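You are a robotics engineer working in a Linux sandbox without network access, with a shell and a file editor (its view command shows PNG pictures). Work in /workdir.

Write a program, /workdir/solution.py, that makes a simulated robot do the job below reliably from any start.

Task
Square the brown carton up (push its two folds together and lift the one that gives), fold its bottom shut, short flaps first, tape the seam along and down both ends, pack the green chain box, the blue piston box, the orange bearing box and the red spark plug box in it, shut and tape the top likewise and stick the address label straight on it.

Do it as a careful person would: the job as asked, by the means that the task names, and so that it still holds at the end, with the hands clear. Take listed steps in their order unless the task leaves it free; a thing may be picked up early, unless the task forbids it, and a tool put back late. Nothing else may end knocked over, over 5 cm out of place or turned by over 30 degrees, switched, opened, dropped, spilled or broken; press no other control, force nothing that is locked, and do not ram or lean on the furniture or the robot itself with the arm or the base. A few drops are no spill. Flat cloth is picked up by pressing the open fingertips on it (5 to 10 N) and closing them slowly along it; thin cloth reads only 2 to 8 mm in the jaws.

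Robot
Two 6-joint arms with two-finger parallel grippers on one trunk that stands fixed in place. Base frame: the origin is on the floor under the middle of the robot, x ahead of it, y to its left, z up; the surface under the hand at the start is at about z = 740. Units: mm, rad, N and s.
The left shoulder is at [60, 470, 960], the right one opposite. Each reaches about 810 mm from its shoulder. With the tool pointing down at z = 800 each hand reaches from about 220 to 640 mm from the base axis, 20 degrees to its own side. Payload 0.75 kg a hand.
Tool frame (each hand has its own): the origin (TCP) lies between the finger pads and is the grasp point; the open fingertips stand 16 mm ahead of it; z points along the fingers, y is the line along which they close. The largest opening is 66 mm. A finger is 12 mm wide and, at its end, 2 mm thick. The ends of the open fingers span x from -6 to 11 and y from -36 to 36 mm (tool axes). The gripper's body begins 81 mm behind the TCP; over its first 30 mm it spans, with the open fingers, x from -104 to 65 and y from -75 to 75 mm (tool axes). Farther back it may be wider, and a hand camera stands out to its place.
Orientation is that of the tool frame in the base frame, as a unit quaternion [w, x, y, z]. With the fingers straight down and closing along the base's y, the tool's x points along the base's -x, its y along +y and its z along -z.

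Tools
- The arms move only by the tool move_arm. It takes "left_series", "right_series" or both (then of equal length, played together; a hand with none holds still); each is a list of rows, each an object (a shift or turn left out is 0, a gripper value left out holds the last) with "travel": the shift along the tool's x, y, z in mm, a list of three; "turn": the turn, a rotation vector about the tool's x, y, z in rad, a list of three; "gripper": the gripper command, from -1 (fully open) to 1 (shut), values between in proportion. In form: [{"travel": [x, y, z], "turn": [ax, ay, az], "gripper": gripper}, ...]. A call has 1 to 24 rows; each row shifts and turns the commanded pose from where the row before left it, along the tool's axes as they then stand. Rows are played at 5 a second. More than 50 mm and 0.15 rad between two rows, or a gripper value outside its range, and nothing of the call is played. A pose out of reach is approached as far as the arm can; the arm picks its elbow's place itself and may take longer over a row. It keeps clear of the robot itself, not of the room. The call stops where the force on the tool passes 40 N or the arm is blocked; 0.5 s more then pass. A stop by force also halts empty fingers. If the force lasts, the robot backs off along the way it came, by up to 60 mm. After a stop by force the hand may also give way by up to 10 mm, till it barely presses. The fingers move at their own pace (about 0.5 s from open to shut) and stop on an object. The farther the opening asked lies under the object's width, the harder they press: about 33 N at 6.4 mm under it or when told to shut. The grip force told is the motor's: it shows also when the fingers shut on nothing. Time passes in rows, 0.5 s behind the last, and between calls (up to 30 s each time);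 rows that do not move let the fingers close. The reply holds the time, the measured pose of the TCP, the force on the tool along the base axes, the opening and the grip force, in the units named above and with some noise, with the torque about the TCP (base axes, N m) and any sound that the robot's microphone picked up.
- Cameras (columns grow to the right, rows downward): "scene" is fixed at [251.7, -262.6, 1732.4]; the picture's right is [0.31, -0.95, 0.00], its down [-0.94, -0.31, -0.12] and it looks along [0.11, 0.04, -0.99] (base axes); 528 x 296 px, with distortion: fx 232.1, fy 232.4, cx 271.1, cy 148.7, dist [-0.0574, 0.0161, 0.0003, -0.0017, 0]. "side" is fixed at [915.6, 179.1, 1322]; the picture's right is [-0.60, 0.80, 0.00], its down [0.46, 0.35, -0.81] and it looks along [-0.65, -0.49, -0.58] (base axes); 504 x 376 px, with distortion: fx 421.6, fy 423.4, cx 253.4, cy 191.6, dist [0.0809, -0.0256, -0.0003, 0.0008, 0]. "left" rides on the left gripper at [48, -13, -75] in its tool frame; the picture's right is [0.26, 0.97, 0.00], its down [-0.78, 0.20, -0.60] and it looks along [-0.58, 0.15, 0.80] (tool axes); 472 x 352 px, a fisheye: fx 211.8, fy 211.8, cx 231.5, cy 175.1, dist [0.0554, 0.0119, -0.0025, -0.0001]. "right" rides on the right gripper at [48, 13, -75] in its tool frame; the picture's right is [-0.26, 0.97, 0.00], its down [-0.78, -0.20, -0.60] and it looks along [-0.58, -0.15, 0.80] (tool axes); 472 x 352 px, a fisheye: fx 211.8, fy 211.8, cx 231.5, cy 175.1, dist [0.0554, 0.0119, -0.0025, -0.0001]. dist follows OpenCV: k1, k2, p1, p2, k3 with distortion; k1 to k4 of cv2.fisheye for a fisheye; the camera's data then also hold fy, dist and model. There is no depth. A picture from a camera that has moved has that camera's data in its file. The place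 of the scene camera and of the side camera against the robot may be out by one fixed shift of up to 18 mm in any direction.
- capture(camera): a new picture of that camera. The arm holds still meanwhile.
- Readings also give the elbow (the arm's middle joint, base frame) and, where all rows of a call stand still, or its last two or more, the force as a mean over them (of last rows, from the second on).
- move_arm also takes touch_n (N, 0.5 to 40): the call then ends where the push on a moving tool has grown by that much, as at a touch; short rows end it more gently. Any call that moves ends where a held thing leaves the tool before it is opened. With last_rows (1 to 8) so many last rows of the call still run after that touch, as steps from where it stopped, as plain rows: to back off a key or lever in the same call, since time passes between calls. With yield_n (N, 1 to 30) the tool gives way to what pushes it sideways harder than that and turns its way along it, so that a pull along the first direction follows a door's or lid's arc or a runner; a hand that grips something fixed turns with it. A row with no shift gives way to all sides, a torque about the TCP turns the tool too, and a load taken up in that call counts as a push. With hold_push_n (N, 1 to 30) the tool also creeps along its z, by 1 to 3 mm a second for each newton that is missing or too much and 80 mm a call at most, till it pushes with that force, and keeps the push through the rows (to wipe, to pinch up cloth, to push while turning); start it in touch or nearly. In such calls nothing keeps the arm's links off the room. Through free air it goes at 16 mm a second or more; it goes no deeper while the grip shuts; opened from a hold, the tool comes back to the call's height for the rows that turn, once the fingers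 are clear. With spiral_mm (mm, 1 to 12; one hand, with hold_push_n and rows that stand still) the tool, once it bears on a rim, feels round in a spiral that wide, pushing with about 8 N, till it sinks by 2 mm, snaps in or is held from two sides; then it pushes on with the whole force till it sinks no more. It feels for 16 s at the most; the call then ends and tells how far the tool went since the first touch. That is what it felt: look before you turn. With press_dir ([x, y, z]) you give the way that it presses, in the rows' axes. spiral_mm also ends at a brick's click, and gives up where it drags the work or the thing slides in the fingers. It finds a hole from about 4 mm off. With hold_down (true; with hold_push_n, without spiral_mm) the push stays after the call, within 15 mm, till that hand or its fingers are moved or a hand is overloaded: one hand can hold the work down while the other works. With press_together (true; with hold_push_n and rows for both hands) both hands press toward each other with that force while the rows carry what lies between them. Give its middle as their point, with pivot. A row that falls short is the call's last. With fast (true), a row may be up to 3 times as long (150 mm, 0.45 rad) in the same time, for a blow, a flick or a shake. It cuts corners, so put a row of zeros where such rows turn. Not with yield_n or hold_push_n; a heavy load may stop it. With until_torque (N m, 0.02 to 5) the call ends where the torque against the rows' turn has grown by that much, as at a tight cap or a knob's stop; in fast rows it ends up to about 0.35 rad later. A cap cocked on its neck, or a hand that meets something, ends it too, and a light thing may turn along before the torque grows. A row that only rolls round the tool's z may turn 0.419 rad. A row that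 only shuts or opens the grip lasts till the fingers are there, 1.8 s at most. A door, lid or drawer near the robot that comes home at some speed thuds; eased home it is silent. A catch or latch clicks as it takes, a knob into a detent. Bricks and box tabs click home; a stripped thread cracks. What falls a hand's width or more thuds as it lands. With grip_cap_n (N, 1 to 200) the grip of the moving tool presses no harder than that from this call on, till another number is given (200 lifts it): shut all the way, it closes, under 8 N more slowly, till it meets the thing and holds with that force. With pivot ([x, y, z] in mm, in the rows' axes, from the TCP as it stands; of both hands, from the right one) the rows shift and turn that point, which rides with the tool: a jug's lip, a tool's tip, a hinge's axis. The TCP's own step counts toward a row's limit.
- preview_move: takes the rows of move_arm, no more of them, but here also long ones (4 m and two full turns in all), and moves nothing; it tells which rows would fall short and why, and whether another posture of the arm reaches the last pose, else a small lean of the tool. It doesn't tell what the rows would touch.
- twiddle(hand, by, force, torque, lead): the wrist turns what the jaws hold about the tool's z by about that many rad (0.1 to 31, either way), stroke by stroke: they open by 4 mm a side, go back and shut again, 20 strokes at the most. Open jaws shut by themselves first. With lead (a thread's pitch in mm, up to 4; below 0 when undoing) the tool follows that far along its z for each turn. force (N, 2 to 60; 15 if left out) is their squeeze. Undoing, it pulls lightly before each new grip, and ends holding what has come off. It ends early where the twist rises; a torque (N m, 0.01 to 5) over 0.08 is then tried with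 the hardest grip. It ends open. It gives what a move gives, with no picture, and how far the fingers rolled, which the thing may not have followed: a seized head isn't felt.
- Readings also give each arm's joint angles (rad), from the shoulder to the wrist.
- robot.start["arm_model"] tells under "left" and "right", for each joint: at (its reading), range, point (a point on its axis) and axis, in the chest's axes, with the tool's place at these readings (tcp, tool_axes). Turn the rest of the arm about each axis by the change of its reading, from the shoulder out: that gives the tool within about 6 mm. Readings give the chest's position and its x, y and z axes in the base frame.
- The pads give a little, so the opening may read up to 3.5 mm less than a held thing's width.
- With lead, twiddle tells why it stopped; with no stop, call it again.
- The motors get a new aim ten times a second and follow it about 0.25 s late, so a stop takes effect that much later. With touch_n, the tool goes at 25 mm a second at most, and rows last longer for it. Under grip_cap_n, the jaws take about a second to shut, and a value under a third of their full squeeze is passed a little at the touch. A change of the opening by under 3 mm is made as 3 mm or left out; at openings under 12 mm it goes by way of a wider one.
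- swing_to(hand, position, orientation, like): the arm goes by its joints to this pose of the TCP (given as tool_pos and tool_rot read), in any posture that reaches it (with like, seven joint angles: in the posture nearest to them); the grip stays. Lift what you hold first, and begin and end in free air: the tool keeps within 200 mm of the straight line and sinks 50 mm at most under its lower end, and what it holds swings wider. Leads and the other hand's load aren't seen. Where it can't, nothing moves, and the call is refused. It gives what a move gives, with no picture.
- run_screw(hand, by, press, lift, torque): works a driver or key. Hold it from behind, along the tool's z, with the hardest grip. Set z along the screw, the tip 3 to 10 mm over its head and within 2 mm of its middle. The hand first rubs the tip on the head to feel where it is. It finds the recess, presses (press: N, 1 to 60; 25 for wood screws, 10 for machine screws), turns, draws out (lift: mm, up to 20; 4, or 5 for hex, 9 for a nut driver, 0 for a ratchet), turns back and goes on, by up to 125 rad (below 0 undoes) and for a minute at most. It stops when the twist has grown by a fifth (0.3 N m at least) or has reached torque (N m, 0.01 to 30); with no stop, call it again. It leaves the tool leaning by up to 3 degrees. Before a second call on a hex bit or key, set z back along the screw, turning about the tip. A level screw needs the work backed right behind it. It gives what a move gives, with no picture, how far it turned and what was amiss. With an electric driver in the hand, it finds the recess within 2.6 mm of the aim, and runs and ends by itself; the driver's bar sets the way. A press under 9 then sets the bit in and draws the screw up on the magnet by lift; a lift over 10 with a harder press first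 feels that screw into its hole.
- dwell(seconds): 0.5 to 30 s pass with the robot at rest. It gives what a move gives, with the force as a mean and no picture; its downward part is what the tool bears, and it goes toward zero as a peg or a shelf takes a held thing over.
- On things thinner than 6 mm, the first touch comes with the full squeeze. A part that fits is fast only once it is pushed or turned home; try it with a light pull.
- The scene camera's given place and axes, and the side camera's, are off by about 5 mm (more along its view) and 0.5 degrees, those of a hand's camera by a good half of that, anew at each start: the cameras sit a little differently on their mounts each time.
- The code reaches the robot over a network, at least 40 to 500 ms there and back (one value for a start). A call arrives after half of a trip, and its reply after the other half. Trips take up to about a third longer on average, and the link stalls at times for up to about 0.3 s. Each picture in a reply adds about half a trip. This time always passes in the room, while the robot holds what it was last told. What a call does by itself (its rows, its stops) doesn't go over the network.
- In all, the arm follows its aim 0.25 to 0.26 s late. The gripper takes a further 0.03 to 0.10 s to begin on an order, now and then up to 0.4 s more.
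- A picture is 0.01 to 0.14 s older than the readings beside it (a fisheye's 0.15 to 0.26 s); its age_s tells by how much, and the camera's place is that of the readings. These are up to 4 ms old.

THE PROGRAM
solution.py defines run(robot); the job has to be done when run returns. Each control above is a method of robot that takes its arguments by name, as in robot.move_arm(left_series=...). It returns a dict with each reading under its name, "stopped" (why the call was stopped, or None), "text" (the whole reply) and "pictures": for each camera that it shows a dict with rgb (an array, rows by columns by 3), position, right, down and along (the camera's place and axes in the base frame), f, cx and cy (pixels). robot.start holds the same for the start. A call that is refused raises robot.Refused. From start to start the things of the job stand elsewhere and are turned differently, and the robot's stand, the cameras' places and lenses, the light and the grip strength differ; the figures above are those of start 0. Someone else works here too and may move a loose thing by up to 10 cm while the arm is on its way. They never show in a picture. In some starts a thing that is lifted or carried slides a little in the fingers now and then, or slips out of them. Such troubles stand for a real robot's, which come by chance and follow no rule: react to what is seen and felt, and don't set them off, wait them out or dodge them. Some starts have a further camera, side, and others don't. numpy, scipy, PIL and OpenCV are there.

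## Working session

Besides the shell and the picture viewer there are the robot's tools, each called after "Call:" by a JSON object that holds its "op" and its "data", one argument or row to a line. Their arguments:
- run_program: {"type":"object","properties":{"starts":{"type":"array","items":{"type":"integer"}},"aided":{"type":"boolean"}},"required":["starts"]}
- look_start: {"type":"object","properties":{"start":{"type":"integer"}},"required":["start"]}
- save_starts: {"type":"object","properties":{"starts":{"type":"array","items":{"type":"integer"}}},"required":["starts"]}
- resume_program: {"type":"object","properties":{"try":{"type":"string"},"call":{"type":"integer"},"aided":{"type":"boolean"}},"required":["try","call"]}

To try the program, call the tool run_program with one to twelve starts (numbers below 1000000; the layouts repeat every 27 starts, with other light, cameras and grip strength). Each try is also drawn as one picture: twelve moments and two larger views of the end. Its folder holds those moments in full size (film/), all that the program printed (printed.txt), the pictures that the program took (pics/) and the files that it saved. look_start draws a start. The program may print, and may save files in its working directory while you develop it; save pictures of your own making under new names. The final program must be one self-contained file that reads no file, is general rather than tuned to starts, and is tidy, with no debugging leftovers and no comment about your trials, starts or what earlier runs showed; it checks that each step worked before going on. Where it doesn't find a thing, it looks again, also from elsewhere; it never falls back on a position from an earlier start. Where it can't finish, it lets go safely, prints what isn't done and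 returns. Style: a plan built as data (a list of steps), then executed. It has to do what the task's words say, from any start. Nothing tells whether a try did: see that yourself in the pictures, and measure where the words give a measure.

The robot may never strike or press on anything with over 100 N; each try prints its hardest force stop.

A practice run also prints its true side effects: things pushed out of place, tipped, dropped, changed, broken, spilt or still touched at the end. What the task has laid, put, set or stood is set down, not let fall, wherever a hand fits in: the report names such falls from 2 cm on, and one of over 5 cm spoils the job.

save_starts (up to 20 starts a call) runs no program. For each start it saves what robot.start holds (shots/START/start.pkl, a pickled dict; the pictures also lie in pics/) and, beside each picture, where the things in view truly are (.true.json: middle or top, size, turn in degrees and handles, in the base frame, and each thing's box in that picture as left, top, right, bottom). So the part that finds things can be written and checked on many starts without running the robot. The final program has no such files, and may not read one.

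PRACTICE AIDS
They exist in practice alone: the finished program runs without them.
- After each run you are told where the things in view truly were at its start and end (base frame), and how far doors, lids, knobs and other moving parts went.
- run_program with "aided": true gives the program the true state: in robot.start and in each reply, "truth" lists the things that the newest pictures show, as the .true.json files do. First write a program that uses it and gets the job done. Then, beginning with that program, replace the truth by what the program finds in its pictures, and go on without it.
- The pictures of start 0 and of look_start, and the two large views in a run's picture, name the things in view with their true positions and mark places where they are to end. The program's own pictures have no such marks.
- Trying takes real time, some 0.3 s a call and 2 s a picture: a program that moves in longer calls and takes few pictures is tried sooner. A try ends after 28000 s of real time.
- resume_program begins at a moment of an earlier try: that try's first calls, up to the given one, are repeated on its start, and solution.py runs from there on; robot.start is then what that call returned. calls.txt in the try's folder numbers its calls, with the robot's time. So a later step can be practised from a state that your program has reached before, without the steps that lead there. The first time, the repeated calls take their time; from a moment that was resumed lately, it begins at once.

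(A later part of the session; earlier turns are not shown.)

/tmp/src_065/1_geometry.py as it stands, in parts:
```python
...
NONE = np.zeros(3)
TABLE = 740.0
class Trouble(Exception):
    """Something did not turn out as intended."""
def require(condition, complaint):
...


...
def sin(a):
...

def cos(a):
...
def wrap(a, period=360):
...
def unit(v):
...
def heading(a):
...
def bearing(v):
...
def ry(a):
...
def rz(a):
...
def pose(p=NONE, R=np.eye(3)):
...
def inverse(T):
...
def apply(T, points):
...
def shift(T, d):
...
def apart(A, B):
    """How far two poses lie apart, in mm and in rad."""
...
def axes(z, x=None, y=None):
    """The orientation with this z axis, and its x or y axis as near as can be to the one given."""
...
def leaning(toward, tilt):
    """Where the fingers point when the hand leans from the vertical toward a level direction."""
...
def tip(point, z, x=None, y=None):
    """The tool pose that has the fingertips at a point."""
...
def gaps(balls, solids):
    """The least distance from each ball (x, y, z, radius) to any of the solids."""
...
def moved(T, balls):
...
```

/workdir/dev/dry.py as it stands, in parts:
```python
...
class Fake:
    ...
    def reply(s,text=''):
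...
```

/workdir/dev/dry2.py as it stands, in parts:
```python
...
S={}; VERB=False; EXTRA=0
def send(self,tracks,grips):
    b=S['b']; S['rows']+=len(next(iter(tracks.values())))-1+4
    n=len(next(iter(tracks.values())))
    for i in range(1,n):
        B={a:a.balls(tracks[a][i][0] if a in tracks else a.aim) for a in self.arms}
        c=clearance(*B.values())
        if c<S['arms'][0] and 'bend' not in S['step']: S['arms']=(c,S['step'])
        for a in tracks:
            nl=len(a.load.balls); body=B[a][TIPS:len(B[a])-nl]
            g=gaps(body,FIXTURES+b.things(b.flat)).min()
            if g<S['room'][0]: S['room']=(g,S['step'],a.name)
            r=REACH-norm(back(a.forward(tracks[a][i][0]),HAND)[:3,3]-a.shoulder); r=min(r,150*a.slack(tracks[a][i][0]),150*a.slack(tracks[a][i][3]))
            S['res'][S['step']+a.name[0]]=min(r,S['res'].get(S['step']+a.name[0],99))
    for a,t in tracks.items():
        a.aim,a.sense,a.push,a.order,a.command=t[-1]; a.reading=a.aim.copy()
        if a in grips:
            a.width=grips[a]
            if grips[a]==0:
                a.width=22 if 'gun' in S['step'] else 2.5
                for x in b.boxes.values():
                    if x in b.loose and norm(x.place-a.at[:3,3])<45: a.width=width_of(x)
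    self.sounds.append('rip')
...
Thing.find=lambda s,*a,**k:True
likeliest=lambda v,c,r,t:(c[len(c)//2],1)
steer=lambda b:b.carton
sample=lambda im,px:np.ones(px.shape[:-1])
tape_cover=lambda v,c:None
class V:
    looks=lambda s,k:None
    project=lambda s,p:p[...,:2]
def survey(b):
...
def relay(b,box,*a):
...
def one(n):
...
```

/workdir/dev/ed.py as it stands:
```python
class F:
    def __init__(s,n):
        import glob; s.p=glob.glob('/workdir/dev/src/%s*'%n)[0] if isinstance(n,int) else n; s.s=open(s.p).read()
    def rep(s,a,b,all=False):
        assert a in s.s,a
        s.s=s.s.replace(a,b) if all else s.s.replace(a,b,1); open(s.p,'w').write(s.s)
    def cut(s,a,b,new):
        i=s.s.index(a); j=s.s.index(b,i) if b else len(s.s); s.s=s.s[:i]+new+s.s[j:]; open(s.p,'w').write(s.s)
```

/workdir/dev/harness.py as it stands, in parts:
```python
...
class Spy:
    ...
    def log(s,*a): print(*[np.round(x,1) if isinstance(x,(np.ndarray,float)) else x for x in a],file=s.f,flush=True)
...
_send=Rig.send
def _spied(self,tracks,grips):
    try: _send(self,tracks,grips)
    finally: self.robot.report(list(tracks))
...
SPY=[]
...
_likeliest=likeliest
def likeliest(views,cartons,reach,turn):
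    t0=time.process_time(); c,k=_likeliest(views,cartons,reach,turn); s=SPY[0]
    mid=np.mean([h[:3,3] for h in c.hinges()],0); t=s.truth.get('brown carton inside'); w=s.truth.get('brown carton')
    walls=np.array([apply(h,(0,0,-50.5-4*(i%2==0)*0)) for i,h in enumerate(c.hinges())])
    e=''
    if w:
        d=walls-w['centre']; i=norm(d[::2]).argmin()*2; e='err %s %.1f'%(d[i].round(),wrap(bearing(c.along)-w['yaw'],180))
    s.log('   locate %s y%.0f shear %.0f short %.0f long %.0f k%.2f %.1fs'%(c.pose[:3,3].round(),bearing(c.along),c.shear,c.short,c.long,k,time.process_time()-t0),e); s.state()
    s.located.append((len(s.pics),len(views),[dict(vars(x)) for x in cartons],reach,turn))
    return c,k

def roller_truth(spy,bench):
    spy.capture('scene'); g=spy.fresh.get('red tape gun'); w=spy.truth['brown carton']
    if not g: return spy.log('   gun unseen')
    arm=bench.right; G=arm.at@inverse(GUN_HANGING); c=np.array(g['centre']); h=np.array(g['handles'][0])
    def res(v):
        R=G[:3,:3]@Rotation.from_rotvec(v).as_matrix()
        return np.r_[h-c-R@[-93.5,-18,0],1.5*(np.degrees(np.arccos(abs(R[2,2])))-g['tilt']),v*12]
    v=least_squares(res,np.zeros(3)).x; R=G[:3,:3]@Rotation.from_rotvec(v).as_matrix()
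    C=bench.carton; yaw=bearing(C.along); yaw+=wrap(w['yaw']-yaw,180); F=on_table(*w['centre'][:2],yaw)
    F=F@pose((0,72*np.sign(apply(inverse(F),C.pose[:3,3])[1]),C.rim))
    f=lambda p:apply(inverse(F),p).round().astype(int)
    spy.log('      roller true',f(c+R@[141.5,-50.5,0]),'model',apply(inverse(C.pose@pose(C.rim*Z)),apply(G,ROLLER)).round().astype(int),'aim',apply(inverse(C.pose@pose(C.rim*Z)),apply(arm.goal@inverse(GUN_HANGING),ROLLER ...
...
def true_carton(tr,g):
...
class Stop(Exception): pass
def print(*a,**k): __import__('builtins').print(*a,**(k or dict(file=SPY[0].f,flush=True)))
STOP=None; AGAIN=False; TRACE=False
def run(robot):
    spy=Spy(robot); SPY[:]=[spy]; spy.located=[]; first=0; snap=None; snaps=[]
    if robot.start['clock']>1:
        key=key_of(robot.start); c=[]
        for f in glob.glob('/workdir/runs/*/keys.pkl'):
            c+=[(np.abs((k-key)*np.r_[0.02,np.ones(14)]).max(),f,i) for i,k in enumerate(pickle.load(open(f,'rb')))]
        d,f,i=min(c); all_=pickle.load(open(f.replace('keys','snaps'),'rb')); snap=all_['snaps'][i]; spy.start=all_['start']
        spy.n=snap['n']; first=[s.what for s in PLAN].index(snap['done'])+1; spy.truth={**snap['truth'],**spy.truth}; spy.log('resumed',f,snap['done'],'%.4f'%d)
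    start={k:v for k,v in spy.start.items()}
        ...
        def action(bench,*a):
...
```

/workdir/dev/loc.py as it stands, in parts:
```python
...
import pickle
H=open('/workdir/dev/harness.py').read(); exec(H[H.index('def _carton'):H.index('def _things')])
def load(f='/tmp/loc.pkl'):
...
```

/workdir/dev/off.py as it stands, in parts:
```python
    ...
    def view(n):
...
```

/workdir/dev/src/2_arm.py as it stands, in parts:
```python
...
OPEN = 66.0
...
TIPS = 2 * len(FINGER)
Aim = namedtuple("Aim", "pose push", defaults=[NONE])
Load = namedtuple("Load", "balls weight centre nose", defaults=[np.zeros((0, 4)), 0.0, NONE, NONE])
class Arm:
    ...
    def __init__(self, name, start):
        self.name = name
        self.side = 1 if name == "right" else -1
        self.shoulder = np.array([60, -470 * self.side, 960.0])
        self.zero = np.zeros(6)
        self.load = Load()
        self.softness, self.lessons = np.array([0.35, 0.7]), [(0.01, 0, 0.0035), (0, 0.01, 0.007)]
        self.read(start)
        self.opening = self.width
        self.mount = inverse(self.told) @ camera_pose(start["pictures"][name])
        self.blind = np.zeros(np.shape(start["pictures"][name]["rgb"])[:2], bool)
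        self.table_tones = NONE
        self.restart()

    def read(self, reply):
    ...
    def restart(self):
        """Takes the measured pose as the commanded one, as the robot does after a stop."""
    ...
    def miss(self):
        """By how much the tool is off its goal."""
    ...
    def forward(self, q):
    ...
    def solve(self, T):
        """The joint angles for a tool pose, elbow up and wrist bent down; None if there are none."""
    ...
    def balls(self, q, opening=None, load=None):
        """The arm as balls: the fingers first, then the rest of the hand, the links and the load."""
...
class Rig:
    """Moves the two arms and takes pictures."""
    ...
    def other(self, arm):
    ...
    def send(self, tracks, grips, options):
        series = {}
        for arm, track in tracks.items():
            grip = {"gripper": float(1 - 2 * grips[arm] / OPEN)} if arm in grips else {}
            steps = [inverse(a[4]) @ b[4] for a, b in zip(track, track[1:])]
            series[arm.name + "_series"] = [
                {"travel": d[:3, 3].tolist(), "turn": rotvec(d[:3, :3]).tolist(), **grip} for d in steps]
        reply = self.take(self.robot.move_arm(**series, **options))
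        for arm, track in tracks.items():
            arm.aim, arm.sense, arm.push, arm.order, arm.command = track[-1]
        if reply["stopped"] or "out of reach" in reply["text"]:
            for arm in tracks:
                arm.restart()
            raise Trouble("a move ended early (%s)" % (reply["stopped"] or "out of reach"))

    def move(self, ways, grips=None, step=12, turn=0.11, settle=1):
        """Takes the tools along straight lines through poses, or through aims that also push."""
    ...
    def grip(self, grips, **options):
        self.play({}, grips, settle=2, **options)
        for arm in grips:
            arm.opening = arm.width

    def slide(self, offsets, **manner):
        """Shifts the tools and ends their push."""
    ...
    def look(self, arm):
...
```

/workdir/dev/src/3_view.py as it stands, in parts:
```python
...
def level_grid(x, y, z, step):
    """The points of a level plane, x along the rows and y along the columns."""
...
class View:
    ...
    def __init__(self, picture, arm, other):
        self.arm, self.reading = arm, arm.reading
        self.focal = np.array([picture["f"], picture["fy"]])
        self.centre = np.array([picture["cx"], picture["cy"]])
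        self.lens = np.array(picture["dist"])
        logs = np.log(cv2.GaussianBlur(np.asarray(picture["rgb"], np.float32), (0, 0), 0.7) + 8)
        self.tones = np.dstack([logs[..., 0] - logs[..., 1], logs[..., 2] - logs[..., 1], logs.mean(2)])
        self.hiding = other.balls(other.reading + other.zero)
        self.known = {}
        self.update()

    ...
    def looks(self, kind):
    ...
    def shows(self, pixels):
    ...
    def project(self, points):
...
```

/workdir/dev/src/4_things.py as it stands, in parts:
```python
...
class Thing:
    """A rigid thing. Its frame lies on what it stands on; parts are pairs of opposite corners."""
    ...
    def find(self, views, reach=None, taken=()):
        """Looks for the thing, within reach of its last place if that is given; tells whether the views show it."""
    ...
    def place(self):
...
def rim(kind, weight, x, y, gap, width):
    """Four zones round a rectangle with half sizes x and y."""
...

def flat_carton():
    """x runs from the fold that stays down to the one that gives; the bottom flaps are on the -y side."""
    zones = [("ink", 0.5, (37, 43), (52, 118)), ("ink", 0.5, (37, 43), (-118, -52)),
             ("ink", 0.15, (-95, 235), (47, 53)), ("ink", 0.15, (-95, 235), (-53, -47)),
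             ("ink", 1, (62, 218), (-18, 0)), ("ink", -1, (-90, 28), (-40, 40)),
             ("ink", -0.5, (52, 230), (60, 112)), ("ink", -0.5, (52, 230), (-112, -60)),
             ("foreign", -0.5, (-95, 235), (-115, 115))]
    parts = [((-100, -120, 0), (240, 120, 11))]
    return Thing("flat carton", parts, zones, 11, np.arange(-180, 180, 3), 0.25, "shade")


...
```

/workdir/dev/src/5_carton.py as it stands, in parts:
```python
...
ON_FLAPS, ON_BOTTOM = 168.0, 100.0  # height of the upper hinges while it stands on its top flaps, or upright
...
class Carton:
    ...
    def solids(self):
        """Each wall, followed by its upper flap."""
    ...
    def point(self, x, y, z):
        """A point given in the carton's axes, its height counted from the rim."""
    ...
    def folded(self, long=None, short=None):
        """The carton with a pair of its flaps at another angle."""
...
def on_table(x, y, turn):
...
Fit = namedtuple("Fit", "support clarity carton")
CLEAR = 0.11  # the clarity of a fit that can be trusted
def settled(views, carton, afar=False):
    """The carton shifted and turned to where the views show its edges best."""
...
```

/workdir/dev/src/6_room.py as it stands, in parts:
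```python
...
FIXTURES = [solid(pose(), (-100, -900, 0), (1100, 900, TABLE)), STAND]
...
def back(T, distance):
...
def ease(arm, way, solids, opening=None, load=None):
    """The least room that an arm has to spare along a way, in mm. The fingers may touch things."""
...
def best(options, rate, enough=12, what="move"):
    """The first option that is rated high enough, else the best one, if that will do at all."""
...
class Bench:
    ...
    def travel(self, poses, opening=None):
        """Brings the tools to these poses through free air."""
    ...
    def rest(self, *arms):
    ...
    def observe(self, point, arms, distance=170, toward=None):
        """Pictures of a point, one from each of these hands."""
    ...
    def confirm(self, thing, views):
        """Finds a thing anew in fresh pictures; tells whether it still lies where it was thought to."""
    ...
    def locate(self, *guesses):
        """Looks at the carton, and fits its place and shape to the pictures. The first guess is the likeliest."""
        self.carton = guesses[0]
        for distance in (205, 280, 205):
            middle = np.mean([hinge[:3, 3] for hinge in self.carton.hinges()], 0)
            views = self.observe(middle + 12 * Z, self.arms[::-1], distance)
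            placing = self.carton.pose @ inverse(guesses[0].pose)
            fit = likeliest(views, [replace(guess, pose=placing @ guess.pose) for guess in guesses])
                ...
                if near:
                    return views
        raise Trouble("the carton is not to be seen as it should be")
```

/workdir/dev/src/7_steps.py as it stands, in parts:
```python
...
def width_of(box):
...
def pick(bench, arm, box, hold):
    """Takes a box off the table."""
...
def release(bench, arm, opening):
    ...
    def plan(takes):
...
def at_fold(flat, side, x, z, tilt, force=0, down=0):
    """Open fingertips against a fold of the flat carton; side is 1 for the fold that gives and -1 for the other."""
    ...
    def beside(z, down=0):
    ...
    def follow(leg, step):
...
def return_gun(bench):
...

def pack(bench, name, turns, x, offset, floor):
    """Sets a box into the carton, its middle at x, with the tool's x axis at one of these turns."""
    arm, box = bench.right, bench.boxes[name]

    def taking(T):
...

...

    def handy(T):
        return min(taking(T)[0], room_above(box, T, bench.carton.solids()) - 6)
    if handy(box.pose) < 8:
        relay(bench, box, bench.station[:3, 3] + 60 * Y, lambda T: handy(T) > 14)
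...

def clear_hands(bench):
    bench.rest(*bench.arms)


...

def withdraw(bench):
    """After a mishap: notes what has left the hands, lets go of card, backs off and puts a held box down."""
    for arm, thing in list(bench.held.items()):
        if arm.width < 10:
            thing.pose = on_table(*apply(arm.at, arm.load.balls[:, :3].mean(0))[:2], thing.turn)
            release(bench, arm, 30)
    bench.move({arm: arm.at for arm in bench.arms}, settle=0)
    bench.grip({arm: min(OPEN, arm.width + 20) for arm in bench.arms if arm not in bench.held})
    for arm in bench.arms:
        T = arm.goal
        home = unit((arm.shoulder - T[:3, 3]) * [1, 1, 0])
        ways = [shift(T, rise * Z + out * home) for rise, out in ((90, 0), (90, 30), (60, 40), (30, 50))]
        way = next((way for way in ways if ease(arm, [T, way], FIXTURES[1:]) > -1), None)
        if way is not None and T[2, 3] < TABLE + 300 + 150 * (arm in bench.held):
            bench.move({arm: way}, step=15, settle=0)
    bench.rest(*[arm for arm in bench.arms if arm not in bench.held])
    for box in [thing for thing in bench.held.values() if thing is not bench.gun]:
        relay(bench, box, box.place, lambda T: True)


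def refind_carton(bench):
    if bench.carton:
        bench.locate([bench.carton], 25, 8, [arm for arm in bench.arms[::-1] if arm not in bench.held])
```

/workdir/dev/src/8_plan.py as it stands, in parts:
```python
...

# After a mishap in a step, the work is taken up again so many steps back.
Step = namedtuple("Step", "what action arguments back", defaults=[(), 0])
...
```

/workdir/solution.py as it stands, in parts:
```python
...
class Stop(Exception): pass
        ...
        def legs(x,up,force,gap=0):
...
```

```bash
cd /workdir; cat > /tmp/e2.py <<'E'
from ed import F
a=F(2)
a.rep('''        self.table_tones = NONE
''','''        self.table_tones = NONE
        self.emptied = False  # whether what it held has left the fingers
''')
a.rep('''            for arm in tracks:
                arm.restart()
''','''            for arm in tracks:
                arm.restart()
                arm.emptied |= "%s hand): the held thing left" % arm.name in reply["text"]
''')
a.rep('''            arm.opening = arm.width
''','''            arm.opening, arm.emptied = arm.width, False
''')
v=F(3)
v.rep('''        self.hiding = other.balls(other.reading + other.zero)
''','''        self.hiding = np.vstack([other.balls(other.reading + other.zero), moved(arm.at, arm.load.balls)])
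''')
t=F(4)
t.rep('''def flat_carton():''','''def stuck_label(height):
    zones = [("white", 1, (-57, 57), (-38, 38)), *rim("white", -1, 57, 38, 2, 10)]
    return Thing("stuck label", [], zones, height, np.arange(0, 180, 2), 0.4)


def flat_carton():''')
s=F(7)
s.rep('''def pack(bench, name, turns, x, offset, floor):
    """Sets a box into the carton, its middle at x, with the tool's x axis at one of these turns."""
    arm, box = bench.right, bench.boxes[name]
''','''def lies_inside(carton, view, box):
    """Whether a view from above shows the box in the carton."""
    pixels = view.project(apply(carton.pose, level_grid((-96, 97), (-66, 67), 60, 3)))
    area = 9 * (sample(view.looks(box.name.split()[0]), pixels) * view.shows(pixels)).sum()
    print('   inside %s %.2f'%(box.name,area/(4*np.prod(box.parts[0][1][:2]))))
    return area > np.prod(box.parts[0][1][:2])


def pack(bench, name, turns, x, offset, floor):
    """Sets a box into the carton, its middle at x, with the tool's x axis at one of these turns."""
    arm, box = bench.right, bench.boxes[name]
''')
s.cut('''    if handy(box.pose) < 8:''','def clear_hands','''
    def setting():
        """The tool's poses over the carton, and with the box in its place."""
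        carton, height = bench.carton, box.grasp[2, 3]
        options = [carton.pose @ pose((x, 0, floor + height + 3) - offset * heading(turn), axes(-Z, x=heading(turn)))
                   for turn in turns]
        options = [T for T in options if arm.solve(T) is not None]
        require(options, "the carton stands out of reach")
        T = min(options, key=lambda T: np.abs(arm.solve(T) - arm.aim).sum())
        return shift(T, (182 - floor) * Z), T
    if bench.retry and lies_inside(bench.carton, bench.observe(bench.carton.point(0, 0, 0), [arm], 170)[0], box):
        bench.loose.remove(box)
        return
    if handy(box.pose) < 8:
        relay(bench, box, bench.station[:3, 3] + 60 * Y, lambda T: handy(T) > 14)
    pick(bench, arm, box, hold)
    bench.travel({arm: setting()[0]})
    bench.check_carton(arm)
    above, T = setting()
    bench.travel({arm: above})
    bench.move({arm: T})
    require(abs(arm.width - width_of(box)) < 5, "the %s slipped out of the hand" % name)
    require(arm.miss[2] < 10, "the %s did not go down into its place" % name)
    release(bench, arm, width_of(box) + 10)
    bench.move({arm: shift(above, -15 * Z)}, step=16, settle=0)
    require(lies_inside(bench.carton, bench.rig.look(arm), box), "the %s is not to be seen in the carton" % name)
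    bench.loose.remove(box)


def laying(carton, grasp, x, z):
    """The left tool's pose with the label lying along the carton's top, its held end at x and raised by z."""
    return pose(carton.point(x, 0, z), carton.pose[:3, :3] @ rz(180) @ ry(-10) @ grasp[:3, :3])


def take_label(bench):
    """Pinches the label's overhanging end with the left hand, and draws it off its feeder."""
    arm, label = bench.left, bench.label
    if arm in bench.held:
        return
    bench.locate(bench.carton)

    def room(grasp):
        T = label.pose @ grasp
        return min(ease(arm, [back(T, 90), T], bench.solids(label), 24),
                   ease(arm, [laying(bench.carton, grasp, 54, z) for z in (80, 12)], bench.solids(bench.carton), 0))
    require(any(bench.confirm(label, bench.observe(apply(label.pose, (-20, 0, 75)), [arm], 130)) for _ in range(4)),
            "the label does not stay in its place")
    grasps = [pose((-57, 0, 77), rz(swing) @ axes(X * cos(30) - Z * sin(30), y=sense * Z))
              for swing in (0, -15, 15, -30) for sense in (1, -1)]
    label.grasp = best(grasps, room, what="take the label")
    T, inward = label.pose @ label.grasp, label.pose[:3, 0]
    bench.travel({arm: back(T, 90)}, OPEN)
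    require(replace(label).find([bench.rig.look(arm)], 25), "the label is no longer where it was")
    bench.move({arm: shift(T, 3 * Z - 50 * inward)}, {arm: 24}, step=15)
    bench.move({arm: T}, step=10)
    bench.grip({arm: 0})
    bench.move({arm: [shift(T, rise * Z - out * inward) for rise, out in ((15, 30), (75, 90), (150, 90))]}, step=8)
    print('   label pic',bench.rig.look(arm).eye)
    require(0.15 < arm.width < 2, "the hand did not get the label")
    bench.held[arm] = label


def stick_label(bench):
    """Lays the label on the carton with the left hand, where the right one presses it on."""
    left, right = bench.arms
    grasp = bench.label.grasp

    def dab(x, z, force=0):
        along = bench.carton.along
        return Aim(tip(bench.carton.point(x, 0, z), leaning(-along, 15), x=along), -force * Z)
    bench.travel({left: laying(bench.carton, grasp, 54, 86)})
    bench.check_carton(left)
    carton = bench.carton
    bench.travel({left: laying(carton, grasp, 54, 86)})
    bench.move({left: laying(carton, grasp, 54, 12)}, step=8)
    bench.travel({right: dab(-35, 56)}, 45)
    print('   label pic',bench.rig.look(right).eye)
    bench.move({right: [dab(-35, 6), dab(-35, 6, 8)]}, step=10, settle=3)
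    release(bench, left, 12)
    bench.move({left: laying(carton, grasp, 94, 18)}, step=6, settle=0)
    bench.slide({left: 40 * carton.along + 80 * Z}, step=20, settle=0)
    bench.rest(left)
    for x in (-50, -15, 10, 30, 48):
        bench.move({right: [shift(right.goal, 14 * Z), dab(x, 20), dab(x, 6, 8)]}, step=10, settle=2)
    bench.slide({right: 60 * Z}, step=20, settle=0)


def inspect_label(bench):
    views, label = bench.locate(bench.carton), stuck_label(ON_BOTTOM + 6)
    label.pose = bench.carton.pose
    require(label.find(views, 50), "the label is not to be seen on the carton")
    x, y, _ = apply(inverse(bench.carton.pose), label.place)
    turn = wrap(label.turn - bearing(bench.carton.along), 180)
    print("The label lies %.0f mm along and %.0f mm across from the middle, turned by %.0f degrees." % (x, y, turn))
    require(abs(x) < 44 and abs(y) < 34 and abs(turn) < 8, "the label does not lie straight on the top")


''')
s.cut('def withdraw(bench):',None,'''def withdraw(bench):
    """After a mishap: notes what has left the hands, lets go of card and backs off."""
    for arm, thing in list(bench.held.items()):
        if arm.emptied or arm.width < 10 and thing is not bench.label:
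            if thing is not bench.label:
                thing.pose = on_table(*apply(arm.at, arm.load.balls[:, :3].mean(0))[:2], thing.turn)
            release(bench, arm, 30)
    free = [arm for arm in bench.arms if arm not in bench.held]
    bench.move({arm: arm.at for arm in bench.arms}, settle=0)
    bench.grip({arm: min(OPEN, arm.width + 20) for arm in free}, grip_cap_n=200)
    for arm in bench.arms:
        T = arm.goal
        home = unit((arm.shoulder - T[:3, 3]) * [1, 1, 0])
        ways = [shift(T, rise * Z + out * home) for rise, out in ((90, 0), (90, 30), (60, 40), (30, 50))]
        way = next((way for way in ways if ease(arm, [T, way], FIXTURES[1:]) > -1), None)
        if way is not None and T[2, 3] < TABLE + 300 + 150 * (arm in bench.held):
            bench.move({arm: way}, step=15, settle=0)
    bench.rest(*free)


def empty_hands(bench):
    """Puts down the gun or a box. The label stays in the hand, as it would stick."""
    for thing in list(bench.held.values()):
        if thing is bench.gun:
            return_gun(bench)
        elif thing is not bench.label:
            relay(bench, thing, thing.place, lambda T: True)


def refind_carton(bench):
    carton = bench.carton
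    if carton:
        bench.locate(carton, *[carton.folded(long=48)] * (min(carton.long) > 80))


''')
r=F(6)
r.rep('''        raise Trouble("the carton is not to be seen as it should be")
''','''        raise Trouble("the carton is not to be seen as it should be")

    def check_carton(self, arm):
        """Glances at the carton from where the hand is, and looks for it anew if it is not in its place."""
        fit = settled([self.rig.look(arm)], self.carton)
        print('   glance %.3f'%fit.clarity,apart(fit.carton.pose,self.carton.pose))
        if fit.clarity < CLEAR * 0.7:
            self.locate(self.carton)
''')
p=F(8)
p.cut('# After a mishap','def run(robot)','''# After a mishap in a step, the work is taken up again so many steps back. If a step fails for good, the work
# ends there, unless the later steps can do without it.
Step = namedtuple("Step", "what action arguments back vital", defaults=[(), 0, True])
TRIES = 4
ASIDE = (-25, -150, 0)


def closing(side):
    return [Step("set the carton at the work place to shut its " + side, carry_to_station),
            Step("spread the %s long flaps" % side, spread_long_flaps, back=1),
            Step("fold the %s short flaps" % side, fold_short_flaps, back=2),
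            Step("fold the %s long flaps" % side, fold_long_flaps, back=3),
            Step("have the carton in place to tape its " + side, carry_to_station),
            Step("take the tape gun for the " + side, take_gun),
            Step("tape the %s seam" % side, tape_seam, back=2),
            Step("put the tape gun back after the " + side, return_gun, vital=False),
            Step("inspect the %s tape" % side, inspect_tape, back=4, vital=False)]


PLAN = [Step("find the things", survey),
        Step("clear a place to work", clear_station),
        Step("bring the flat carton within reach", position_carton, back=1),
        Step("square the carton up", square_up, back=1),
        Step("stand it on its top flaps", stand_up),
        Step("bend it past square", overfold_walls),
        *closing("bottom"),
        Step("turn the carton upright", turn_over),
        Step("set the upright carton at the work place", carry_to_station),
        Step("spread the long flaps for packing", spread_long_flaps, back=1),
        Step("push the carton aside", push_carton, [ASIDE]),
        Step("pack the orange bearing box", pack, ["orange bearing box", [0], 43, 13, 8]),
        Step("pack the blue piston box", pack, ["blue piston box", [180], -14, -6, 8]),
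        Step("pack the green chain box", pack, ["green chain box", [90, 270], -3, 0, 50]),
        Step("pack the red spark plug box", pack, ["red spark plug box", [90, 270], -2, 0, 72]),
        Step("push the carton back", push_carton, [(0, 0, 0)], vital=False),
        *closing("top"),
        Step("take the address label", take_label),
        Step("stick the address label on", stick_label, back=1),
        Step("inspect the address label", inspect_label, vital=False),
        Step("take the hands clear", clear_hands)]

RECOVERY = [Step("back off", withdraw),
            Step("put down what the hands hold", empty_hands),
            Step("find the carton again", refind_carton)]


def attempt(bench, step):
    """Carries a step out, and tells whether it worked."""
    try:
        step.action(bench, *step.arguments)
    except (Trouble, bench.rig.robot.Refused) as trouble:
        print("Could not %s: %s." % (step.what, trouble))
        return False
    return True


def execute(bench, plan):
    """Works through the plan, and returns the steps that are left undone."""
    number, failures, skipped = 0, Counter(), []
    while number < len(plan):
        step, bench.retry = plan[number], failures[number]
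        if attempt(bench, step):
            number += 1
            continue
        failures[number] += 1
        recovered = any(all(attempt(bench, remedy) for remedy in RECOVERY) for _ in range(TRIES))
        if recovered and failures[number] < TRIES:
            number = max(0, number - step.back)
        elif step.vital or bench.held:
            attempt(bench, plan[-1])
            break
        else:
            skipped.append(step)
            number += 1
    return skipped + plan[number:]


''')
h=F('/workdir/dev/harness.py')
h.rep('''def _spied(self,tracks,grips):
    try: _send(self,tracks,grips)''','''def _spied(self,tracks,grips,options):
    try: _send(self,tracks,grips,options)''')
h.cut('def likeliest(views,cartons,reach,turn):','def roller_truth','''def likeliest(views,cartons):
    t0=time.process_time(); fit=_likeliest(views,cartons); c=fit.carton; s=SPY[0]; e=''
    s.located.append((len(s.pics),len(views),[dict(vars(x)) for x in cartons],0,0))
    try:
        t=true_carton(s.truth,c); e='err %s %.1f sh%.0f fl%s'%((c.pose[:2,3]-t.pose[:2,3]).round(),wrap(bearing(c.along)-bearing(t.along),180),c.shear-t.shear,np.subtract(c.flaps,t.flaps).round().astype(int))
    except Exception: pass
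    s.log('   locate %s y%.0f shear %.0f flaps %s k%.3f %.1fs'%(c.pose[:2,3].round(),bearing(c.along),c.shear,np.round(c.flaps).astype(int),fit.clarity,time.process_time()-t0),e)
    return fit

''')
d=F('/workdir/dev/dry2.py')
d.rep('def send(self,tracks,grips):','def send(self,tracks,grips,options):')
d.rep("a.width=22 if 'gun' in S['step'] else 2.5","a.width=22 if 'gun' in S['step'] else 0.3 if 'label' in S['step'] else 2.5")
d.rep("likeliest=lambda v,c,r,t:(c[len(c)//2],1)","likeliest=lambda v,c:Fit(1,1,c[0]); settled=lambda v,c:Fit(1,1,c); lies_inside=lambda *a:True; _p=print; print=lambda *a,**k:_p(*a,**k) if k else 0")
d.rep("class V:\n","class V:\n    eye=0\n")
E
dev/py /tmp/e2.py; dev/build AGAIN=True; export OMP_NUM_THREADS=1; timeout 500 dev/py dev/dry2.py "[0,3,9,16,20,19]"
```

```text
2330 solution.py
3 e279 850s/11s   
9 e174 869s/12s   
0 e177 911s/26s  room -2 square the carto r 
16 e186 883s/20s  room -2 square the carto r 
20 e342 876s/21s   
19 e225 855s/9s  room 3 square the carto r 
```

```bash
cd /workdir; export OMP_NUM_THREADS=1; cat > /tmp/d.py <<'E'
import dry2
from dry2 import *
_s=dry2.send
def send(self,tracks,grips,options):
    b=S['b']
    if 'square the' in S['step']:
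        for a,t in tracks.items():
            for i,r in enumerate(t):
                B=a.balls(r[0])[TIPS:]
                for nm,so in [('fix',FIXTURES)]+[(x.name,x.solids()) for x in b.loose+[b.leaflet] if x is not b.flat]:
                    g=gaps(B,so)
                    if g.min()<2: print(a.name,nm,i,len(t),g.min().round(),g.argmin(),a.forward(r[0])[:3,3].round(),flush=True)
    _s(self,tracks,grips,options)
Rig.send=send
dry2.PLAN[:]=dry2.PLAN[:4]; dry2.VERB=True
one(0); one(16)
E
dev/py /tmp/d.py | head -20
```

```text
right tape gun 5 7 -2.0 10 [ 395. -449.  754.]
right tape gun 6 7 -2.0 10 [ 395. -449.  754.]
right tape gun 0 5 -2.0 10 [ 395. -449.  754.]
right tape gun 1 5 -1.0 10 [ 394. -445.  755.]
right tape gun 2 5 0.0 10 [ 393. -441.  756.]
right tape gun 3 5 2.0 10 [ 393. -437.  757.]
right tape gun 4 5 2.0 10 [ 393. -437.  757.]
right tape gun 0 7 2.0 10 [ 393. -437.  757.]
right tape gun 1 7 2.0 10 [ 393. -437.  757.]
right tape gun 2 7 2.0 10 [ 393. -437.  757.]
right tape gun 3 7 2.0 10 [ 393. -437.  757.]
right tape gun 4 7 2.0 10 [ 393. -437.  757.]
right tape gun 5 7 2.0 10 [ 393. -437.  757.]
right tape gun 6 7 2.0 10 [ 393. -437.  757.]
right tape gun 0 20 2.0 10 [ 393. -437.  757.]
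0 e177 132s/21s  room -2 square the carto r  clea:o>[410  20] clea:g>[250  40] clea:b>[530 -40] flat [ 280. -274.] -72>[ 349. -192.] -80
right tape gun 5 7 -2.0 10 [ 396. -380.  754.]
right tape gun 6 7 -2.0 10 [ 396. -380.  754.]
right tape gun 0 5 -2.0 10 [ 396. -380.  754.]
right tape gun 1 5 -1.0 10 [ 396. -376.  755.]Traceback (most recent call last):
  File "/tmp/d.py", line 16, in <module>
    one(0); one(16)
            ~~~^^^^
  File "/workdir/dev/dry2.py", line 53, in one
    try: (survey if st is PLAN[0] else st.action)(b,*st.arguments)
         ~~~~~~~~~~~~~~~~~~~~~~~~~~~~~~~~~~~~~~~~^^^^^^^^^^^^^^^^^
  File "/workdir/dev/src/7_steps.py", line 290, in square_up
    follow(squeezing(flat, sinks)[0], 5)
    ~~~~~~^^^^^^^^^^^^^^^^^^^^^^^^^^^^^^
  File "/workdir/dev/src/7_steps.py", line 283, in follow
    bench.move(dict(zip(bench.arms, map(list, zip(*leg)))), step=step)
    ~~~~~~~~~~^^^^^^^^^^^^^^^^^^^^^^^^^^^^^^^^^^^^^^^^^^^^^^^^^^^^^^^^
  File "/workdir/dev/src/2_arm.py", line 226, in move
    self.play(paths, grips, settle)
    ~~~~~~~~~^^^^^^^^^^^^^^^^^^^^^^
  File "/workdir/dev/src/2_arm.py", line 199, in play
    self.send({arm: track[first:first + 25] for arm, track in tracks.items()}, grips, options)
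    ~~~~~~~~~^^^^^^^^^^^^^^^^^^^^^^^^^^^^^^^^^^^^^^^^^^^^^^^^^^^^^^^^^^^^^^^^^^^^^^^^^^^^^^^^^
  File "/tmp/d.py", line 12, in send
    if g.min()<2: print(a.name,nm,i,len(t),g.min().round(),g.argmin(),a.forward(r[0])[:3,3].round(),flush=True)
                  ~~~~~^^^^^^^^^^^^^^^^^^^^^^^^^^^^^^^^^^^^^^^^^^^^^^^^^^^^^^^^^^^^^^^^^^^^^^^^^^^^^^^^^^^^^^^^
  File "/workdir/dev/dry2.py", line 32, in <lambda>
    likeliest=lambda v,c:Fit(1,1,c[0]); settled=lambda v,c:Fit(1,1,c); lies_inside=lambda *a:True; _p=print; print=lambda *a,**k:_p(*a,**k) if k else 0
                                                                                                                                 ~~^^^^^^^^
BrokenPipeError: [Errno 32] Broken pipe
Exception ignored on flushing sys.stdout:
BrokenPipeError: [Errno 32] Broken pipe
```

```bash
cd /workdir; cat > /tmp/e3.py <<'E'
from ed import F
s=F(7)
s.rep('''def squeezing(''','''def beside(flat, z, down=0):
    """Both hands a little way off the folds."""
    return [at_fold(flat, side, 70 + side * 182, z, 20, down=down) for side in (-1, 1)]


def squeezing(''')
s.rep('''    def beside(z, down=0):
        return {arm: at_fold(flat, side, 70 + side * 182, z, 20, down=down) for arm, side in zip(bench.arms, (-1, 1))}

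''','')
s.rep('''    bench.travel(beside(40), OPEN)
    bench.move(beside(0, 4), step=8)
''','''    bench.travel(dict(zip(bench.arms, beside(flat, 40))), OPEN)
    follow([beside(flat, 0, 4)], 8)
''')
s.rep('''    legs = sum(squeezing(flat), [])
    rates = [lambda: ease(bench.left, [legs[0][0], legs[1][0], legs[-1][0]], solids, OPEN, Load()),
             lambda: ease(bench.right, [legs[i][1] for i in (0, 1, 3, 10)], solids, OPEN, Load()),
''','''    legs = sum(squeezing(flat), [beside(flat, 3)])
    rates = [lambda: ease(bench.left, [legs[i][0] for i in (0, 2, -1)], solids, OPEN, Load()),
             lambda: ease(bench.right, [legs[i][1] for i in (0, 2, 4, 11)], solids, OPEN, Load()),
''')
s.rep("solids[1:]).min() - 6\n","solids[1:]).min()\n")
E
dev/py /tmp/e3.py; dev/build AGAIN=True; export OMP_NUM_THREADS=1; timeout 560 dev/py dev/dry2.py "range(27)"
```

```text
2332 solution.py
1 e204 872s/13s  room 3 turn the carton  l 
2 e168 844s/11s   
0 e177 912s/28s  room 3 turn the carton  l 
3 e279 850s/9s   
4 e228 855s/7s   
6 e222 861s/11s   
5 e165 871s/15s   
7 e225 851s/7s   
8 e279 846s/8s   
9 e174 871s/13s   
11 e279 854s/7s   
10 e285 844s/16s   
13 e183 867s/7s   
12 e150 858s/13s  room 5 pack the orange  l 
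14 e183 842s/11s   
15 e165 882s/13s   
17 e195 849s/11s   
18 e177 884s/8s   
19 e225 853s/9s   
16 e186 927s/48s   
20 e342 876s/21s   
21 e273 868s/15s   
23 e273 853s/6s   
24 e171 857s/12s   
22 e225 842s/26s   
26 e195 887s/18s   
25 e201 917s/39s   
```

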